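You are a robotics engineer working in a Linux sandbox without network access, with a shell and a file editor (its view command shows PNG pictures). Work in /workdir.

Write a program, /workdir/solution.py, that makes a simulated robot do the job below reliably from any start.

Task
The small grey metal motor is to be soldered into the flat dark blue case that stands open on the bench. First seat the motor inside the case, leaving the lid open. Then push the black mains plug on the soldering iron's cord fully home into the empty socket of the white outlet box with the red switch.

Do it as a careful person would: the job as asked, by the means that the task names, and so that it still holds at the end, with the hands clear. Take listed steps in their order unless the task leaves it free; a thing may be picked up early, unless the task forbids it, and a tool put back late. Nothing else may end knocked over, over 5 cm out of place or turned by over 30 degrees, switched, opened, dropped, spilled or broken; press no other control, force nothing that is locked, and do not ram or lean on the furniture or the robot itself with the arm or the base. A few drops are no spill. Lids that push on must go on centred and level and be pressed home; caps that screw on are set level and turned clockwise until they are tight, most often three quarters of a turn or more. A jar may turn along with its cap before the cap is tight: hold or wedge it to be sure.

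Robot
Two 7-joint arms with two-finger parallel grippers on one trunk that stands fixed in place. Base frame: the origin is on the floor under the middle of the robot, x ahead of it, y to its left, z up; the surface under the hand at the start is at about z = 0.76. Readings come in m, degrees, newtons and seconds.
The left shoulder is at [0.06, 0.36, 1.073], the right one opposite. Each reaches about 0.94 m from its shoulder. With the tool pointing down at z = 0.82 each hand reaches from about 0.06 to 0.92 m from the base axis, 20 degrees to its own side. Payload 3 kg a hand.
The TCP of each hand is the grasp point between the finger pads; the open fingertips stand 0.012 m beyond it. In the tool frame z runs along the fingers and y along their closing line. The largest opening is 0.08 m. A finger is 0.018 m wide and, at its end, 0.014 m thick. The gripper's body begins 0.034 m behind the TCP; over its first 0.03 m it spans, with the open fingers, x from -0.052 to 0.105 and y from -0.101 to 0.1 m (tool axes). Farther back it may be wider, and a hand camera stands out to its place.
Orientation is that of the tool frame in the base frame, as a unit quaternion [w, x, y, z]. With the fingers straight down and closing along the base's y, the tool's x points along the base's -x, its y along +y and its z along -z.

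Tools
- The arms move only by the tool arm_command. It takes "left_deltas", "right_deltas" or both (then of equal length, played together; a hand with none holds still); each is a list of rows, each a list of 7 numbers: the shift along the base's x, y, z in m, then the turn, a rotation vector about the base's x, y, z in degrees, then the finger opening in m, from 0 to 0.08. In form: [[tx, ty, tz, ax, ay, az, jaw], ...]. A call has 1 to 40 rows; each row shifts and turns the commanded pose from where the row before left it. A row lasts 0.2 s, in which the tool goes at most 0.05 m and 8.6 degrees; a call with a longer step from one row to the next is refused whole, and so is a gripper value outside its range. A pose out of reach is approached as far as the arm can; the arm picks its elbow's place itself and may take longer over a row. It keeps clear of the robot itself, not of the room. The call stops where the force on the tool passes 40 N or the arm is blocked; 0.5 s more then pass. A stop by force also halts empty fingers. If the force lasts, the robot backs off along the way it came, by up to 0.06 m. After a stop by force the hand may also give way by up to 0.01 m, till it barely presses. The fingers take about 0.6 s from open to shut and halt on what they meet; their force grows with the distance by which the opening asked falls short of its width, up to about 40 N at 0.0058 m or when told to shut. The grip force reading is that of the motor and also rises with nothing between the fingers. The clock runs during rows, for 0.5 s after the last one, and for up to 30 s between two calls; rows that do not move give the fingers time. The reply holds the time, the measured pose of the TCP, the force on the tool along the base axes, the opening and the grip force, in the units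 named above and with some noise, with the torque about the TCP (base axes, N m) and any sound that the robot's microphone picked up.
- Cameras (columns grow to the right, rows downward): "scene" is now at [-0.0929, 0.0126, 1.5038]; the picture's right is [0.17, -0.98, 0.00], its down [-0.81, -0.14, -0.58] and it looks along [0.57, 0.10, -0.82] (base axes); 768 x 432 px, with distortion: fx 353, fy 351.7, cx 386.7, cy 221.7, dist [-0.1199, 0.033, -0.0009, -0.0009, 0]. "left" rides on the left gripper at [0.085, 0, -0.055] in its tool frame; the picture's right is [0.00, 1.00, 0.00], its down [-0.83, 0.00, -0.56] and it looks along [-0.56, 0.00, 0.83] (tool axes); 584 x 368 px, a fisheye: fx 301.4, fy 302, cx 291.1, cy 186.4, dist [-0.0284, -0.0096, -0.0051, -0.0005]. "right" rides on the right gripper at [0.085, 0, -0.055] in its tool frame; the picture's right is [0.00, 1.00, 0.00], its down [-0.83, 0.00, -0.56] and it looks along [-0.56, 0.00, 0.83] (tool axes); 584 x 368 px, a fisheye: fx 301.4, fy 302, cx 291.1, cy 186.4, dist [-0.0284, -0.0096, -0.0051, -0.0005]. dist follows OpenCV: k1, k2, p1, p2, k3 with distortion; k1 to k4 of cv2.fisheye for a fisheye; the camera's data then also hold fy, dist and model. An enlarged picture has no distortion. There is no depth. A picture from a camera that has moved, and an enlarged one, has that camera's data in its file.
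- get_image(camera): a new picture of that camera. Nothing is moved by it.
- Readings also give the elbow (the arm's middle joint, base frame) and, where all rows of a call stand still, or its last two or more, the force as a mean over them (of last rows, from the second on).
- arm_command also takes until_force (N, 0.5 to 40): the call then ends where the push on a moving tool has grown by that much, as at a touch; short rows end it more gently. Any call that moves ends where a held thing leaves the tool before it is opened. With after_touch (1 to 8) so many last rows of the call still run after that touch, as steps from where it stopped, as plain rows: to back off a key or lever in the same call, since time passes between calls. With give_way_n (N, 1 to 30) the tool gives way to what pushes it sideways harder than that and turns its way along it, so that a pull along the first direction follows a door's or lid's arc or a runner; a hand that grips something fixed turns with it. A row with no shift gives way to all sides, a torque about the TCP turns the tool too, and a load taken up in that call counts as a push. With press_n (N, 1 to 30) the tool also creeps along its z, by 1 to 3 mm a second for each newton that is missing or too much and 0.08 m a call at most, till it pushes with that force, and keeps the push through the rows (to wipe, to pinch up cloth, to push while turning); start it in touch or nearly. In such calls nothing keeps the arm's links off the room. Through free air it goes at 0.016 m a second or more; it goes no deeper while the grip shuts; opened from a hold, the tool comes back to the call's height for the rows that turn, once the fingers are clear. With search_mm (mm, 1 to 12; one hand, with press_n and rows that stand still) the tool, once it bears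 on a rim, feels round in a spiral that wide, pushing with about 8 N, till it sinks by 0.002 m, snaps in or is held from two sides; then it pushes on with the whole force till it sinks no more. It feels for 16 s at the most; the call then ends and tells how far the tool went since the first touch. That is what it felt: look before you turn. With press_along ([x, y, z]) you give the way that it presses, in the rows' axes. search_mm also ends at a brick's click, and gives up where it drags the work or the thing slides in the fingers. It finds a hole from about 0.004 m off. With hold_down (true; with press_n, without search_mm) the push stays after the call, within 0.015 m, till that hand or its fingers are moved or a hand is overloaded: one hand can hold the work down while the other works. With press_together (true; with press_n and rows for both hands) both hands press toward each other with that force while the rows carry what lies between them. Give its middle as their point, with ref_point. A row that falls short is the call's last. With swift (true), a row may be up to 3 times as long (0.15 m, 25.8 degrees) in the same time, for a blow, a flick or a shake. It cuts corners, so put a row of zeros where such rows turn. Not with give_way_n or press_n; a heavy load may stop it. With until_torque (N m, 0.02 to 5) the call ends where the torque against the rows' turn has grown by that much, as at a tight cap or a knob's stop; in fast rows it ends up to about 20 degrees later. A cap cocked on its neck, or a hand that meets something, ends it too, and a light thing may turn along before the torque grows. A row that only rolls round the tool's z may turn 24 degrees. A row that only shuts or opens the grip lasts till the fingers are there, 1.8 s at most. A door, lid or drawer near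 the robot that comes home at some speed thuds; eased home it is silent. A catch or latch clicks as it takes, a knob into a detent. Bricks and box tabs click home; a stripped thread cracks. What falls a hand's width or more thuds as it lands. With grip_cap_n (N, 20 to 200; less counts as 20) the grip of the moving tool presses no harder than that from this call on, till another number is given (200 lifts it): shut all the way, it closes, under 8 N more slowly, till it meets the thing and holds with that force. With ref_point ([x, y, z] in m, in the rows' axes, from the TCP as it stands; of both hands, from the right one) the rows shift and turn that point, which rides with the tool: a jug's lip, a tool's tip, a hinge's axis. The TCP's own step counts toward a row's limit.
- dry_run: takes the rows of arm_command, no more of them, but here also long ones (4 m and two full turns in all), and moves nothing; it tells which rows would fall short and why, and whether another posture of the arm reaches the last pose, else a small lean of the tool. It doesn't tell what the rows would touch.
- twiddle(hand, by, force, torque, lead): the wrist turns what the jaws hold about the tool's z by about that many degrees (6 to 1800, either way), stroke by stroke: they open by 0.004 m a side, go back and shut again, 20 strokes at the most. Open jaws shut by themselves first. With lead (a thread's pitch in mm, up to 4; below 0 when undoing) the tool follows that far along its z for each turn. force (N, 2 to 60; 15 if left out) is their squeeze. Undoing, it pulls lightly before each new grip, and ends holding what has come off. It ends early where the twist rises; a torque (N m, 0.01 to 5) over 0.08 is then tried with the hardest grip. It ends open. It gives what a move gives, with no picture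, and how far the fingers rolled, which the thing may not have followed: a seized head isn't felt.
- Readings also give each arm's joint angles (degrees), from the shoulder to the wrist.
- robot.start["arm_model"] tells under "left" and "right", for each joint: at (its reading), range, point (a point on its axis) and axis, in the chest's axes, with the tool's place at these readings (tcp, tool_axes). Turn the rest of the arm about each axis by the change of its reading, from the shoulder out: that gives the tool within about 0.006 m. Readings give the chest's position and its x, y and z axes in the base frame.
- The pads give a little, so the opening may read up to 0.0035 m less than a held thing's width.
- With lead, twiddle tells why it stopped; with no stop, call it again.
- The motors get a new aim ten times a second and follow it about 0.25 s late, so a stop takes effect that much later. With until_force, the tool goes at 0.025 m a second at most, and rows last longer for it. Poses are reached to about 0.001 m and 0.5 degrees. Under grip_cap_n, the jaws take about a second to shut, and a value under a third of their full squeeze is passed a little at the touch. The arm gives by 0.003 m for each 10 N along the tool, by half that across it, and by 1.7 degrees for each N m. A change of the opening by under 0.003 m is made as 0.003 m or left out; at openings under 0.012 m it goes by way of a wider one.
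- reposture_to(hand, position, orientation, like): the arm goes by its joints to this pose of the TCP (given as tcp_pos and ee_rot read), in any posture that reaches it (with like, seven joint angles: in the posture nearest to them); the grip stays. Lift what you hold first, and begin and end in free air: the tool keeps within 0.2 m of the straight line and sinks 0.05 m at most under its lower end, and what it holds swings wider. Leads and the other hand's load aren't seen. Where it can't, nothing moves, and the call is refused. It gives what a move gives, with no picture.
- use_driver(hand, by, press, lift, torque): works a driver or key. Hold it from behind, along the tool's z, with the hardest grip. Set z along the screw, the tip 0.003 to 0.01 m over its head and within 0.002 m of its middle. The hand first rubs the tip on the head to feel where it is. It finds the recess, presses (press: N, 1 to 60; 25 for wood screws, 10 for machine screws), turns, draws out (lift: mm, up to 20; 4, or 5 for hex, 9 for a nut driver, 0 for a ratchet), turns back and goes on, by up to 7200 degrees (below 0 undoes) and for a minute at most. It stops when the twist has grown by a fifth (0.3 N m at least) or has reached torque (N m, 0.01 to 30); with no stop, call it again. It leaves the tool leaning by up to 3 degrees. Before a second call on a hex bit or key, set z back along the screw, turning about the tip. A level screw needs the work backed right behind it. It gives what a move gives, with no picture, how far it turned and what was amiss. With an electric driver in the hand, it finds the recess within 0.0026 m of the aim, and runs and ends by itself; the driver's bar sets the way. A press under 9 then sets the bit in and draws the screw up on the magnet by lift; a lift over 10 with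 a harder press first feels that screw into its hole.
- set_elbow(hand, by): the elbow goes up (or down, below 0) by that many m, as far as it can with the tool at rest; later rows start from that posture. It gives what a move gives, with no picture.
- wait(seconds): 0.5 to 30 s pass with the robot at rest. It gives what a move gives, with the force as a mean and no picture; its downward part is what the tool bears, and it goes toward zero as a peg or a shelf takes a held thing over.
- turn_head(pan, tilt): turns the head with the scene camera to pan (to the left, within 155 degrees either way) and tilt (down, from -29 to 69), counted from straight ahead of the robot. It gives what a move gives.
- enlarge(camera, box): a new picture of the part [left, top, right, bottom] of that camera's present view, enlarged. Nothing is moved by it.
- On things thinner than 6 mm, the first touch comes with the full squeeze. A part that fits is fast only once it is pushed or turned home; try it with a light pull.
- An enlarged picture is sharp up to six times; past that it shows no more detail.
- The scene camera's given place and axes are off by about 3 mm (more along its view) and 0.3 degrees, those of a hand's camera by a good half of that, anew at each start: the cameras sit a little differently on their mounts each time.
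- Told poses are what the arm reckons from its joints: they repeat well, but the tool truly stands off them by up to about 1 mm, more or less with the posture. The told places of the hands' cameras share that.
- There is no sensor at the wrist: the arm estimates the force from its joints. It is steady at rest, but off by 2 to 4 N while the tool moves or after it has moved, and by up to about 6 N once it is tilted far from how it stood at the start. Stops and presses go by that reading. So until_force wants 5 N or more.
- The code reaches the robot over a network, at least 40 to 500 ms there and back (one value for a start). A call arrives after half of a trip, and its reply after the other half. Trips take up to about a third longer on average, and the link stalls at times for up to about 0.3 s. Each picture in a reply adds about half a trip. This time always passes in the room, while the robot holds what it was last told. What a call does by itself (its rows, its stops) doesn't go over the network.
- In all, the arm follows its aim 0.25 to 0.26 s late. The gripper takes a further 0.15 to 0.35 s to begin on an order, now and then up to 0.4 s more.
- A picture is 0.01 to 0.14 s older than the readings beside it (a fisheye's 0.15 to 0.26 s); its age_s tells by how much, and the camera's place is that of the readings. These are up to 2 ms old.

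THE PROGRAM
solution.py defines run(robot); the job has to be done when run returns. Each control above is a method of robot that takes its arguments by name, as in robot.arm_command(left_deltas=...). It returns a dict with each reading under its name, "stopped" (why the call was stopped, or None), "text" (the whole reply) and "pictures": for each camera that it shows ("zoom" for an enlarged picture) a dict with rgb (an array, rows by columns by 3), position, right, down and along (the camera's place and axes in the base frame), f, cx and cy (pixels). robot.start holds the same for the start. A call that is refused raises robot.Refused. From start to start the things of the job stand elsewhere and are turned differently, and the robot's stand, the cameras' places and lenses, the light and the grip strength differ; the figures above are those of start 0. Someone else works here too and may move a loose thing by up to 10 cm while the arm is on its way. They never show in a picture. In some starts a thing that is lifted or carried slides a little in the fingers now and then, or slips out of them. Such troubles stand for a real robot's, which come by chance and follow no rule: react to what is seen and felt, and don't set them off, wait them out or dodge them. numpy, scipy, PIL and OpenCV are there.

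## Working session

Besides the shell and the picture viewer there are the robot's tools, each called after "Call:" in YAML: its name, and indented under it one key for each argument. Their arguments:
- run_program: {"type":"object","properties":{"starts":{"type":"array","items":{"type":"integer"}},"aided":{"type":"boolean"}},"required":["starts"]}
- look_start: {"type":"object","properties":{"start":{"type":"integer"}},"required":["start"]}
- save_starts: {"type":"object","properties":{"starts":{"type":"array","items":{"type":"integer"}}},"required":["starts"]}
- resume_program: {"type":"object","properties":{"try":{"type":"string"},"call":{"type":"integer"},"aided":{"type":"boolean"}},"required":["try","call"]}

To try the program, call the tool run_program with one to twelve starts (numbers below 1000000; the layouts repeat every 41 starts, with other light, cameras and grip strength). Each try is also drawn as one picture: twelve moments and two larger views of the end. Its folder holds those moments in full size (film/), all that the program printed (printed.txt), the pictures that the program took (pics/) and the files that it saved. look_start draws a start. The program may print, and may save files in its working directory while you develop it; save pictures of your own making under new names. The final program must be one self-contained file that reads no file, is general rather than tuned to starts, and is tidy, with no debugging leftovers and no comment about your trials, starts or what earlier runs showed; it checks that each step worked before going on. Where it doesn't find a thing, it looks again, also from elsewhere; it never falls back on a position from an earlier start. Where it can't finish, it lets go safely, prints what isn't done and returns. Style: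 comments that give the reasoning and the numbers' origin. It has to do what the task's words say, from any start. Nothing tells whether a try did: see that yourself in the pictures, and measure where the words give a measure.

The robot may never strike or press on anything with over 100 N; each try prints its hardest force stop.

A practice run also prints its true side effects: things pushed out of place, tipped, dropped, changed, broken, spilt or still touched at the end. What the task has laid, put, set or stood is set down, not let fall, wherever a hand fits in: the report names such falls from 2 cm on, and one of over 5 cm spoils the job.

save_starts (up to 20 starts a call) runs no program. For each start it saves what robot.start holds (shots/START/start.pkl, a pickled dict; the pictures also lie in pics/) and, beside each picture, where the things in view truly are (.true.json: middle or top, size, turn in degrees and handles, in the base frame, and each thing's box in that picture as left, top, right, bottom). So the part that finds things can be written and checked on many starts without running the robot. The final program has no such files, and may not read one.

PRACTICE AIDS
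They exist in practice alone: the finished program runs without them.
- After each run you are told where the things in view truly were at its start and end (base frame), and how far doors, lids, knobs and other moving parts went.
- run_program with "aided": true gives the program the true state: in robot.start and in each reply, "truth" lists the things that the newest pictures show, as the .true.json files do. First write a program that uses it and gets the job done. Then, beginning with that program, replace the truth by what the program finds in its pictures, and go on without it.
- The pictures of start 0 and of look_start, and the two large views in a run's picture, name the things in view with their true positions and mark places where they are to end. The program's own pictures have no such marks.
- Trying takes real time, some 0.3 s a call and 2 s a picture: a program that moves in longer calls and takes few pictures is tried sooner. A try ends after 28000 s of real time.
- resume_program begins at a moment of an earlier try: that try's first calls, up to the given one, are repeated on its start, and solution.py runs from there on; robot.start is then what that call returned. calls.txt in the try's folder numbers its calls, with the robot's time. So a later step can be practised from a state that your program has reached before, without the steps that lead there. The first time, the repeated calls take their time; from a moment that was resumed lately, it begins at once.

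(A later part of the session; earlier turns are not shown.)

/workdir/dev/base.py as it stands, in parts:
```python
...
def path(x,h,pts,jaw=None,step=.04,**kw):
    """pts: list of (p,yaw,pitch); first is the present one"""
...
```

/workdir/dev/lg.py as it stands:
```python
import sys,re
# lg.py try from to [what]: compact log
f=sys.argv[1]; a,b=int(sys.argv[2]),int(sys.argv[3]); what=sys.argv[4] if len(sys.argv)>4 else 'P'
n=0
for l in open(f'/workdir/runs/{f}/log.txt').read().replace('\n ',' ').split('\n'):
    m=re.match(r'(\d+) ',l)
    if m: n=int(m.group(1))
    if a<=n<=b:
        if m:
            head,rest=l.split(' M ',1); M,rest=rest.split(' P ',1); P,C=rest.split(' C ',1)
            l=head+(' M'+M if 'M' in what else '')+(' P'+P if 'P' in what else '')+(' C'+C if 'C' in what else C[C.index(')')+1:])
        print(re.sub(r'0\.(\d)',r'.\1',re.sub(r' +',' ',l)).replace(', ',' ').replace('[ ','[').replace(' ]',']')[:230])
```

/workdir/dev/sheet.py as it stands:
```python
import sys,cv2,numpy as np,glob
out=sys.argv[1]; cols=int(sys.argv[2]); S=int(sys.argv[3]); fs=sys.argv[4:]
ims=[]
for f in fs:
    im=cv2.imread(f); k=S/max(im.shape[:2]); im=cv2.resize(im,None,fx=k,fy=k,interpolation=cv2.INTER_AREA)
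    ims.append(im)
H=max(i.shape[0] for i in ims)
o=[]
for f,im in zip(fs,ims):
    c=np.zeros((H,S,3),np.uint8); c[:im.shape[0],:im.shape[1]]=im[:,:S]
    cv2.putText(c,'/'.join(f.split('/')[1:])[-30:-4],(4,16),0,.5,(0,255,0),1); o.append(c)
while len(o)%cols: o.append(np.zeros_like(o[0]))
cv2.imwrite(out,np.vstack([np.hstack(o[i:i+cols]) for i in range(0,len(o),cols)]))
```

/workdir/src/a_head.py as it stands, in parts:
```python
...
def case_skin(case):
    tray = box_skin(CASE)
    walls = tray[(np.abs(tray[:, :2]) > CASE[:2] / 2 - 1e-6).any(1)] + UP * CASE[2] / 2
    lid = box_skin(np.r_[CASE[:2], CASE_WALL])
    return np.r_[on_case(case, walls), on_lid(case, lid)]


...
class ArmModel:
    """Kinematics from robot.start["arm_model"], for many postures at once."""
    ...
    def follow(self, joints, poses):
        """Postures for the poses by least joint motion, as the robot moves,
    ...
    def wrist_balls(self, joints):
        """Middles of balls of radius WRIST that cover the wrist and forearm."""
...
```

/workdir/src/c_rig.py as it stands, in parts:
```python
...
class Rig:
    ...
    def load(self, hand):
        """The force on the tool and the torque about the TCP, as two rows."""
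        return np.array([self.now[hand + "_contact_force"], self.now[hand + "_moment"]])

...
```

```bash
cd /workdir && python3 dev/lg.py 017_start12 70 115 P | grep -v ' r \['; echo; python3 dev/lg.py 017_start4 44 56 M| grep -v ' r \['; python3 dev/lg.py 017_start4 86 89 M;  python3 dev/lg.py 017_start4 150 250 P | grep -B1 -A1 'stopped in' | grep -v '^--'; python3 dev/sheet.py /tmp/a.png 4 390 $(ls runs/017_start12/p*_plug_*.jpg | sed -n '7,12p') $(ls runs/017_start4/p*confirmplug*.jpg | sed -n '1p;4p') $(ls runs/017_start6/p*_plug_*.jpg | sed -n '7,9p') $(ls runs/017_start6/p*_side_*.jpg | tail -1)
```

```text
70 74.4 l [.7347 -.0409 .8838] [22.2 32. -.1] [-2.9 1.6 -1.] .0499 P([.742 -.038 .781] -68.0 0) 95.0 
71 76.3 l [.7354 -.0409 .816] [22.2 32. -.1] [-1.5 1.3 -.3] .0499 P([.742 -.038 .781] -68.0 0) 95.0 
73 78.1 l [.7341 -.0407 .7929] [22. 32. .2] [-1.2 2.2 .6] .0499 P([.742 -.038 .781] -68.0 0) 95.0 
74 79.9 l [.7342 -.0405 .793] [22. 32.1 .2] [-1.2 2. .9] .0339 P([.742 -.037 .782] -68.0 1) 95.0 
75 81.5 l [.7339 -.042 .862] [21.9 31.6 .2] [-1.7 .8 .8] .0227 P([.766 -.035 .775] -64.0 48) 95.0 stopped in row 6 (left hand): the held t
!! 75 arm_command ['stopped in row 6 (left hand): the held thing left the tool; the commanded pose is now the measured one']
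76 84.2 l [.7335 .018 .8103] [21.8 31.7 .1] [-3. .4 -.6] .0 P([.766 -.035 .775] -65.0 50) 95.0 
77 87.4 l [.734 .0169 .7743] [21.7 31.7 -.4] [-3. .2 2.] .0 P([.765 -.036 .775] -64.0 47) 95.0 stopped in row 11 (left hand): the force
78 88.6 l [.7337 .0174 .774] [21.7 31.4 0.] [-2.8 -.1 2.4] .013 P([.765 -.036 .775] -64.0 47) 95.0 
79 91.1 l [.734 .0185 .9094] [21.7 31.3 .2] [-3.2 1.6 -1.3] .013 P([.766 -.035 .775] -66.0 50) 95.0 
81 96.3 l [.6047 .2505 1.0498] [9.3 .2 .1] [-1.4 -.4 .9] .08 P([.766 -.035 .775] -66.0 50) 95.0 
plan 16 1s left 1.08 .05 [24. 9.] [0. 59.] .89
97 11.4 l [.7704 -.0344 .9098] [23.7 8.8 -.1] [-1.4 1.5 -.5] .08 P([.766 -.035 .775] -66.0 50) 95.0 
plan 16 0s left .96 .05 [24. 9.] [0. 59.] .89
101 112.8 l [.7702 -.0325 .8797] [24.3 9. .3] [-1.9 2. 1.1] .0499 P([.766 -.035 .775] -66.0 50) 95.0 
102 114.6 l [.7695 -.0334 .8118] [23.8 9.2 -.2] [-1.2 1.2 .2] .0499 P([.766 -.035 .775] -66.0 50) 95.0 
104 116.5 l [.7703 -.033 .7894] [23.8 9.1 -.2] [-1.4 1.5 .9] .0499 P([.766 -.035 .775] -66.0 50) 95.0 
105 118.2 l [.7703 -.033 .7894] [23.8 9.1 -.2] [-1.2 1.3 .6] .0339 P([.766 -.035 .775] -66.0 50) 95.0 
106 12.0 l [.77 -.0337 .8595] [24. 8.6 .1] [-.9 1.2 -.1] .0 P([.78 -.029 .777] -52.0 90) 95.0 stopped in row 6 (left hand): the held t
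!! 106 arm_command ['stopped in row 6 (left hand): the held thing left the tool; the commanded pose is now the measured one']
107 121.1 l [.77 -.0337 .8599] [24. 8.7 .1] [-1.1 1. 0.] .013 P([.78 -.029 .777] -52.0 90) 95.0 
108 123.1 l [.753 -.0239 .9493] [23.8 8.6 .1] [-.9 1. -.3] .013 P([.78 -.029 .777] -52.0 90) 95.0 
110 127.5 l [.6045 .2506 1.0505] [9.1 -.1 -.1] [-.9 .9 .1] .08 P([.78 -.029 .777] -52.0 90) 95.0 
plan 0 0s None
plan 0 0s None
plan 0 0s None
plan 0 0s None
plan 0 0s None
plan 0 0s None


45 43.7 l [.7273 .2301 .7728] [86.9 -1.1 -0.] [-.8 -.1 .2] .04 M([.727 .226 .77] 87.0 0) 95.0 
46 45.2 l [.7272 .2299 .7727] [86.9 -9.7 .1] [.2 .3 .2] .0196 M([.727 .226 .771] 87.0 0) 95.0 
47 47.4 l [.7268 .2299 .8632] [86.9 -1.2 .1] [-.4 -.9 -.8] .0 M([.73 .233 .771] 84.0 25) 95.0 stopped in row 7 (left hand): the held t
!! 47 arm_command ['stopped in row 7 (left hand): the held thing left the tool; the commanded pose is now the measured one']
48 48.8 l [.7269 .2299 .8633] [86.9 -1.2 0.] [-.3 -1.1 -.5] .013 M([.73 .232 .771] 84.0 25) 95.0 
49 51.0 l [.7267 .2297 .9532] [86.9 -1.2 0.] [1.2 -.1 -.6] .013 M([.73 .232 .771] 84.0 25) 95.0 
51 54.6 l [.6046 .2502 1.0502] [89.8 .1 -.1] [-.2 0. -.8] .0796 M([.73 .232 .771] 84.0 25) 95.0 
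plan 200 11s left 1.56 .04 [84. 0.] [-46. 0.] .89
86 83.1 l [.7306 .2359 .7742] [84.1 -10. -.1] [.7 -.6 .7] .0398 M([.73 .232 .771] 84.0 25) 95.0 
87 84.6 l [.7307 .2359 .7744] [84. -1.1 .4] [.6 .1 .4] .0196 M([.73 .232 .77] 84.0 24) 95.0 
88 86.8 l [.73 .2362 .8645] [84.1 -10. -.1] [1.1 -.7 -.7] .0 M([.734 .254 .771] 84.0 8) 95.0 stopped in row 7 (left hand): the held t
!! 88 arm_command ['stopped in row 7 (left hand): the held thing left the tool; the commanded pose is now the measured one']
89 88.0 l [.7302 .2362 .8647] [84.1 -10. -.1] [1. -.6 -.4] .013 M([.734 .254 .771] 84.0 8) 95.0 
164 175.4 l [.7105 .0911 .8142] [-15.9 -25.1 -.1] [1.5 -.6 1.4] .0428 P([.715 .081 .781] -106.0 3) 95.0 
166 177.4 l [.7113 .0874 .8136] [-15.9 -24.7 -.3] [.5 -.5 1.5] .0428 P([.715 .08 .782] -106.0 6) 95.0 stopped in row 3 (left hand): the force 
167 18.0 l [.7 .1298 .9095] [-15.8 -24.8 -.3] [.2 -1.5 .3] .0428 P([.714 .081 .781] -106.0 1) 95.0 
190 21.5 l [.7102 .091 .8143] [-16.1 -24.8 -0.] [1. -1.5 3.1] .0429 P([.714 .081 .781] -106.0 2) 95.0 
192 212.4 l [.7101 .0878 .8135] [-16. -24.5 -.4] [.3 -1.2 2.8] .0428 P([.715 .081 .782] -106.0 5) 95.0 stopped in row 3 (left hand): the force 
193 215.0 l [.7009 .129 .9095] [-16. -24.4 -.3] [1.4 -.5 .4] .0428 P([.714 .083 .781] -107.0 1) 95.0 
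216 245.9 l [.7107 .094 .8143] [-16.7 -24.9 -0.] [.5 -.1 1.8] .0498 P([.714 .083 .781] -107.0 1) 95.0 
218 247.9 l [.7106 .0884 .8119] [-16.7 -24.5 -.6] [.4 -.9 -.1] .0498 P([.721 .086 .78] -104.0 24) 95.0 stopped in row 4 (left hand): the force 
219 25.5 l [.7007 .1306 .91] [-16.6 -24.4 -.5] [1.8 -1.1 -.1] .0498 P([.727 .081 .775] -106.0 50) 95.0 
242 28.6 l [.7386 .0863 .8095] [-15.8 -11.9 -.1] [.3 -.3 .7] .0498 P([.727 .081 .775] -106.0 50) 95.0 
244 282.6 l [.7372 .0846 .8074] [-15.8 -11.8 .1] [.7 -1.1 .7] .0498 P([.727 .08 .775] -106.0 50) 95.0 stopped in row 4 (left hand): the force 
245 285.2 l [.7488 .1161 .9102] [-15.8 -11.7 .1] [.1 -1.2 -.9] .0498 P([.727 .08 .775] -106.0 50) 95.0 
```

View /tmp/a.png

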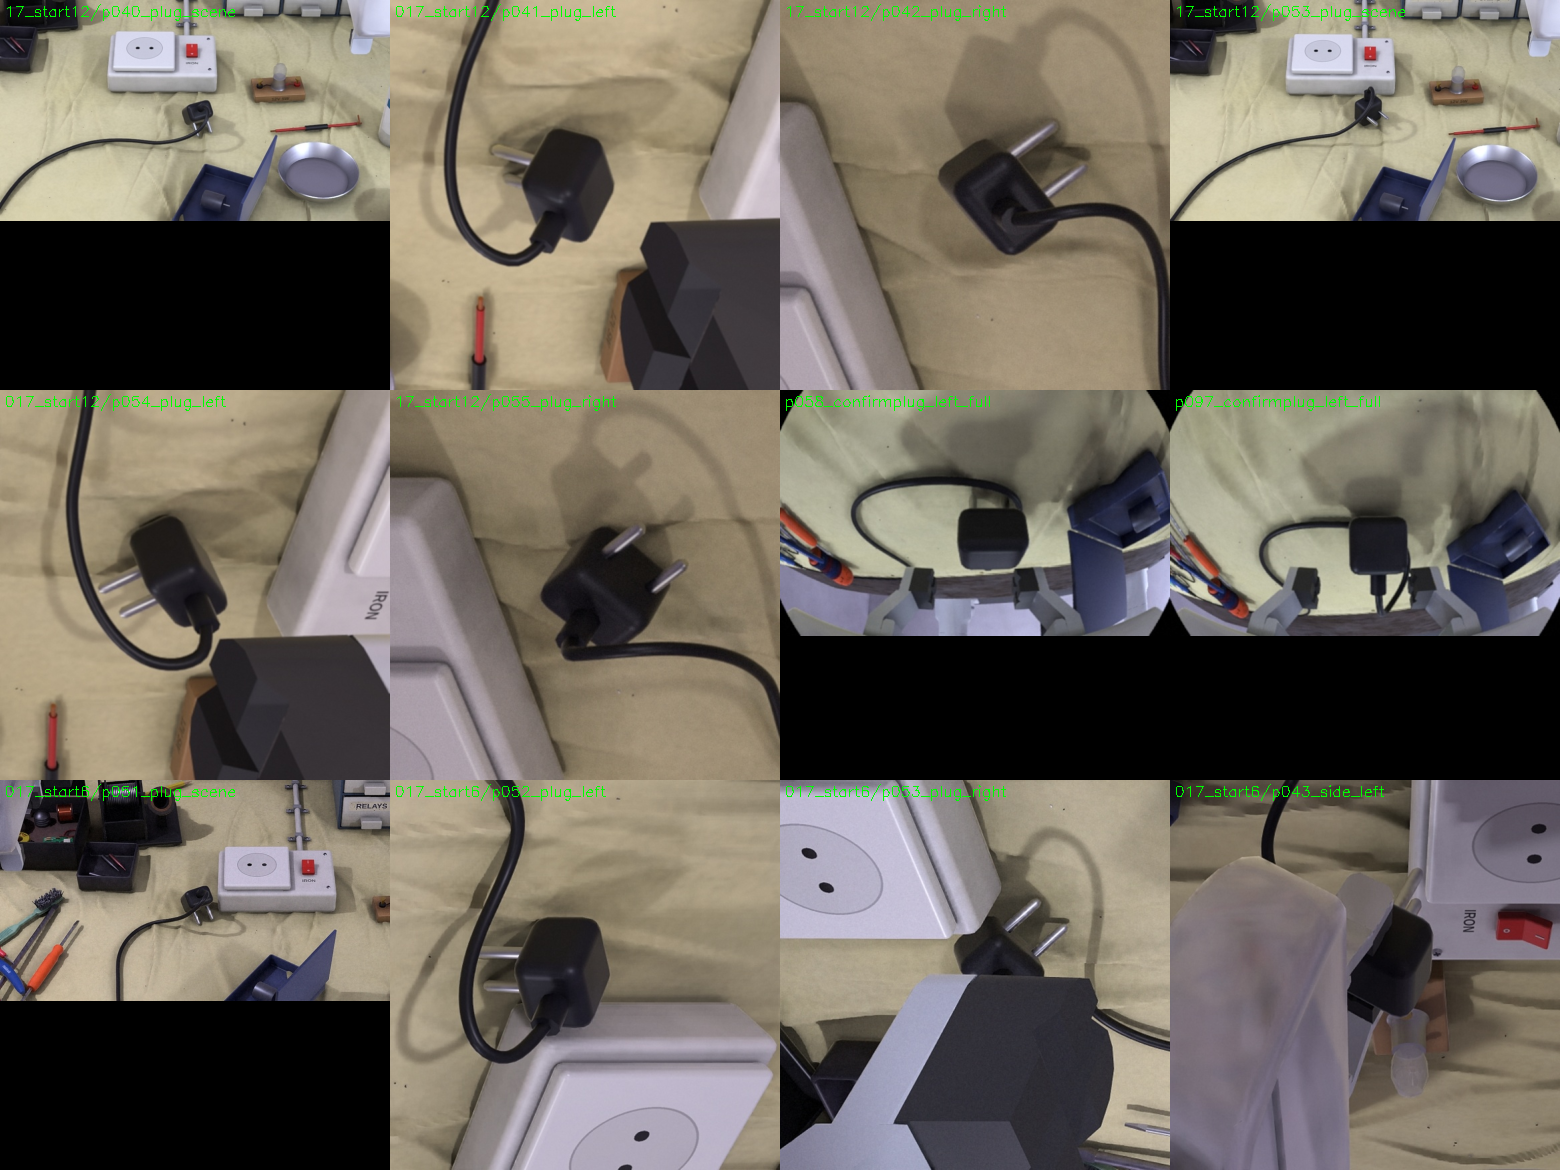

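```bash
cd /workdir && python3 dev/lg.py 017_start9 64 80 PC | cut -c1-200; echo;  python3 dev/lg.py 017_start6 66 102 PC | grep -v ' l \['| cut -c1-190 | awk 'NR<4 || NR>12'; python3 dev/lg.py 017_start15 112 150 P | grep -v ' r \[' | grep 'held\|enter' | cut -c1-200; python3 dev/sheet.py /tmp/a.png 3 520 runs/017_start9/film/*0[789]*.png runs/017_start9/p*survey_left_full.jpg  runs/017_start9/p*confirmcase*.jpg; ls runs/017_start9/film
```

```text
66 74.4 l [.6523 -.0676 .8831] [1.2 32.3 .1] [.7 -3.3 -1.5] .0499 P([.66 -.068 .781] -89.0 0) C([.71 .073 .768] 12.0) 95.0 
67 76.2 l [.652 -.0686 .8158] [1.2 31.8 0.] [.9 -1.6 -.5] .0499 P([.66 -.068 .781] -89.0 0) C([.71 .073 .768] 12.0) 95.0 
69 77.8 l [.6519 -.0681 .7937] [.7 31.9 0.] [-.3 -2.5 -.1] .0499 P([.66 -.068 .781] -89.0 0) C([.71 .073 .768] 12.0) 95.0 
70 79.5 l [.6518 -.0682 .7938] [.7 31.9 0.] [-.4 -2.5 -.2] .034 P([.66 -.068 .782] -89.0 0) C([.71 .073 .768] 12.0) 95.0 
71 81.5 l [.652 -.0675 .8827] [1.2 31.8 -.1] [-.1 -1.9 -3.6] .034 P([.66 -.067 .871] -89.0 0) C([.71 .073 .768] 12.0) 95.0 
72 87.9 l [.8171 .0389 .8903] [.1 32. .2] [.6 -2.9 -2.5] .034 P([.825 .039 .878] -9.0 0) C([.71 .072 .768] 13.0) 94.9 
74 89.8 l [.8171 .0407 .8466] [.1 32. -.4] [-.4 -1.6 -1.7] .034 P([.825 .041 .834] -9.0 0) C([.71 .072 .768] 13.0) 94.8 
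79 94.6 r [.8146 -.2313 .9996] [-9.1 -.1 -.1] [-.4 -.3 -1.8] .08 P([.825 .04 .834] -9.0 0) C([.71 .072 .768] 13.0) 94.8 
held [.825 .041 .834] -9.0 0 hand [.817 .041 .847 .125 32.048 -.394]

66 65.9 r [.7717 -.143 .8761] [-3.6 -15.1 -.1] [.1 .7 .7] .05 P([.748 -.127 .781] -121.0 0) C([.67 -.024 .768] 55.0) 95.0 
67 67.6 r [.749 -.1281 .8144] [-31.2 -14.8 0.] [-1.1 -.7 -.1] .05 P([.748 -.127 .781] -121.0 0) C([.67 -.024 .768] 55.0) 95.0 
69 69.3 r [.741 -.1229 .7931] [-31.2 -14.7 .1] [-1.5 -.9 -.6] .05 P([.748 -.127 .781] -121.0 0) C([.67 -.024 .768] 55.0) 95.0 
86 9.0 r [.8063 -.0096 .8104] [.1 29. -.5] [-.5 0. -1.3] .0339 P([.82 -.01 .807] -9.0 43) C([.67 -.024 .768] 55.0) 95.0 
87 93.8 r [.8206 -.0094 .8214] [.1 28.4 -0.] [-8.8 -.7 .5] .0339 P([.831 -.01 .814] -9.0 29) C([.67 -.024 .768] 55.0) 95.0 
88 94.9 r [.816 -.0104 .8217] [0. 29.1 0.] [-.1 .7 -.8] .0339 P([.827 -.011 .814] -9.0 29) C([.67 -.024 .768] 55.0) 95.0 
89 96.1 r [.816 -.0106 .8216] [0. 29. 0.] [-.2 .5 -1.2] .0339 P([.827 -.011 .814] -9.0 29) C([.67 -.024 .768] 55.0) 95.0 
90 97.5 r [.8174 -.0098 .8456] [0. 29. .1] [-.7 1.6 -2.3] .0339 P([.828 -.01 .838] -9.0 29) C([.67 -.024 .768] 55.0) 95.0 
held [.828 -.01 .838] -9.0 29 hand [8.1700e-01 -1.0000e-02 8.4600e-01 2.9000e-02 2.8962e+01 1.1100e-01]
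96 99.2 r [.8175 -.0099 .8465] [0. 29. 0.] [-1.3 2. -2.1] .0339 P([.828 -.01 .839] -9.0 29) C([.67 -.024 .768] 55.0) 95.0 
97 10.8 r [.8102 -.0095 .8462] [.1 39.8 .2] [1.4 .8 -1.4] .0339 P([.822 -.01 .841] -9.0 39) C([.67 -.024 .768] 55.0) 95.0 
98 102.5 r [.8119 -.0068 .8236] [.2 4.9 .6] [-.4 2.7 .6] .0339 P([.824 -.007 .819] -9.0 40) C([.671 -.024 .768] 55.0) 93.9 
!! 98 arm_command ['the right forearm leant on something up to 33 N' 'hardest press of base trunk or arm so far: 33 N']
99 103.6 r [.8133 -.0056 .8245] [.3 4.9 .5] [.1 1.1 -1.] .0339 P([.825 -.006 .819] -9.0 40) C([.671 -.024 .768] 55.0) 93.4 stopped in row 3 (right hand): the arm w
!! 99 arm_command ['the right forearm leant on something up to 46 N' 'hardest press of base trunk or arm so far: 46 N' 'stops so far: 1' 'stopped in row 3 (right hand): the arm was blocked (
100 107.2 r [.7829 .0823 .8078] [.3 4.7 .4] [-.2 .9 -.8] .0339 P([.795 .082 .803] -9.0 40) C([.672 -.024 .768] 55.0) 93.7 
!! 100 arm_command ['the right forearm leant on something up to 9 N' 'hardest press of base trunk or arm so far: 46 N' 'stops so far: 1']
101 108.4 r [.7834 .0821 .8027] [.2 4.7 .3] [.7 -1. 1.] .0339 P([.795 .082 .798] -9.0 40) C([.672 -.024 .768] 55.0) 93.7 stopped in row 4 (right hand): the force
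102 109.6 r [.7832 .0834 .8026] [.2 4.7 .3] [.1 2.7 -.8] .0469 P([.834 .063 .775] -61.0 50) C([.672 -.024 .768] 55.0) 93.7 
00_0s.png
01_9s.png
02_17s.png
03_23s.png
04_36s.png
05_49s.png
06_57s.png
07_67s.png
08_78s.png
09_95s.png
10_100s.png
11_109s.png
```

```bash
cd /workdir && python3 dev/lg.py 017_start9 81 92 P | cut -c1-130; python3 dev/lg.py 017_start15 60 150 P | grep  'held\|enter\|push' | cut -c1-250 | awk 'NR<6||NR%2'; python3 dev/sheet.py /tmp/a.png 3 520 runs/017_start9/film/0[89]*.png runs/017_start9/film/1*.png $(ls runs/017_start9/p*survey_left_full.jpg | tail -1)  runs/017_start9/p*side_right_full.jpg
cat > /tmp/t.py <<'E'
import sys,pickle,glob; sys.path.insert(0,'/workdir'); import os; os.chdir('/tmp')
import numpy as np, solution as S
st=pickle.load(open('/workdir/shots/6/start.pkl','rb')); m=S.ArmModel(st['arm_model']['right'],np.array(st['chest position']))
d=pickle.load(open(sorted(glob.glob('/workdir/runs/017_start6/p*held_right_full.pkl'))[-1],'rb'))
q=d['joints']['right'][None]; skin=S.case_skin(np.array([.67,-.024,55,95]))
for p in ([.8102,-.0095,.8462,0,39.8,0],[.812,-.007,.835,0,40,0],[.812,-.007,.8236,0,40.9,0]):
    q,_=m.follow(q,np.array([p])); b=m.wrist_balls(q)[0]; print(q.round(),(np.linalg.norm(b[:,None]-skin,axis=2).min(1)-S.WRIST).round(3))
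print(b.round(3))
E
python3 /tmp/t.py
```

```text
82 97.2 l [.8762 .0402 .8392] [-.4 32. .2] [-.1 -.3 -.6] .034 P([.884 .041 .827] -9.0 0) 61.9 
83 98.2 l [.8771 .0393 .8388] [.1 32. -.4] [-1.1 -.8 -.1] .034 P([.885 .039 .827] -9.0 0) 61.9 
84 10.2 l [.8768 .0388 .8284] [.1 32.4 .3] [-4. 1.1 5.2] .034 P([.885 .04 .816] -9.0 0) 61.9 enter 0 .0067 push [-2.9 1.9 5.3] [.2
85 101.5 l [.877 .039 .8239] [.1 32. .4] [-3. -.5 4.3] .034 P([.885 .04 .812] -9.0 0) 61.8 push [-1.9 .3 4.4] [.3 .19 .16]
86 102.9 l [.8771 .0386 .8221] [-.1 31.8 .9] [-5. -.6 7.2] .034 P([.885 .039 .81] -9.0 1) 61.8 push [-3.9 .2 7.3] [.33 .17 .1]
87 104.3 l [.8768 .0388 .8212] [-0. 32. .7] [-5.5 -.2 12.5] .034 P([.885 .039 .809] -9.0 1) 61.8 push [-4.4 .6 12.6] [.29 .08 .15]
88 105.7 l [.8771 .0391 .8202] [-.1 32. 1.] [-5.5 .8 17.1] .034 P([.885 .039 .808] -9.0 1) 61.8 push [-4.4 1.6 17.2] [.29 -.03 .22
89 107.0 l [.877 .0389 .816] [0. 32. .9] [-5.9 2.2 19.3] .034 P([.885 .04 .804] -9.0 1) 61.8 push [-4.8 3. 19.4] [.19 -.01 .19]
90 109.0 l [.877 .039 .8159] [-0. 32. .7] [-4.1 -.4 3.2] .034 P([.885 .04 .804] -9.0 1) 61.8 

held [.83 -.06 .834] -91.0 33 hand [.817 -.06 .845 -.195 28.017 .167]
held [.821 -.06 .826] -9.0 -6 hand [.816 -.06 .846 -.142 32.048 -.079]
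119 113.1 r [.8782 -.0599 .8418] [-.1 38.3 0.] [.4 .4 1.5] .0333 P([.885 -.06 .822] -9.0 13) 95.0 stopped in row 7 (right hand): the force enter 0 .0001
122 117.2 r [.8805 -.059 .8417] [-.3 38.4 -0.] [-.8 2. 1.3] .0333 P([.887 -.059 .822] -9.0 13) 95.0 stopped in row 8 (right hand): the force enter .0015 .0002
126 122.0 r [.8763 -.0598 .8413] [-.3 38.6 -0.] [-.5 1.6 .3] .0333 P([.883 -.06 .822] -9.0 13) 95.0 stopped in row 8 (right hand): the force enter -.0015 .0005
133 13.6 r [.8748 -.0601 .8373] [-.1 37.8 0.] [3. 1.2 1.3] .0333 P([.881 -.06 .818] -9.0 12) 95.0 stopped in row 7 (right hand): the force enter -.003 .0045 push [1.4 .9 .9] [-.16 .15 -.19]
135 133.2 r [.8748 -.06 .8373] [-0. 37.8 -.1] [-3.5 -2.1 14.5] .0333 P([.881 -.06 .818] -9.0 12) 95.0 push [-5.1 -2.4 14.1] [-.32 .12 -.21]
137 135.9 r [.8746 -.0597 .8372] [-.1 38.1 -.4] [-6.1 -3.7 25.7] .0333 P([.881 -.06 .817] -9.0 12) 95.0 push [-7.7 -4. 25.3] [-.29 .12 -.24]
139 138.2 r [.8746 -.0598 .8371] [-.2 38.3 -.4] [-4.6 -4.5 3.6] .0333 P([.881 -.06 .817] -9.0 12) 95.0 push [-6.2 -4.8 3.2] [-.29 .17 -.22]
141 14.7 r [.8755 -.0597 .837] [-0. 37. -.5] [-3.8 -2.6 32.5] .0333 P([.881 -.06 .817] -9.0 11) 95.0 push [-5.4 -2.9 32.1] [-.18 .06 -.43]
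143 143.6 r [.8755 -.0598 .8367] [-0. 37.6 -.5] [2.4 -2. 31.1] .0333 P([.882 -.06 .817] -9.0 11) 95.0 push [.8 -2.3 3.7] [-.12 .06 -.16]
145 146.1 r [.8755 -.0599 .8365] [-.1 38.7 -.3] [2.6 -2. 32.2] .0333 P([.882 -.06 .817] -9.0 11) 95.0 push [1. -2.3 31.8] [-.1 -.04 .13]
[[  42.   58.  -22.   79.  -16.   11. -130.]] [0.061 0.04  0.021 0.076 0.157 0.242 0.077 0.092 0.112]
[[  42.   60.  -22.   78.  -15.   11. -130.]] [0.049 0.028 0.009 0.065 0.146 0.232 0.07  0.084 0.102]
[[  43.   62.  -24.   77.  -15.    9. -128.]] [ 0.036  0.015 -0.005  0.054  0.137  0.223  0.06   0.072  0.089]
[[ 0.633 -0.076  0.947]
 [ 0.609 -0.051  0.927]
 [ 0.585 -0.026  0.906]
 [ 0.531 -0.047  0.946]
 [ 0.487 -0.088  1.006]
 [ 0.446 -0.133  1.07 ]
 [ 0.714 -0.007  0.936]
 [ 0.692 -0.007  0.963]
 [ 0.669 -0.007  0.989]]
```

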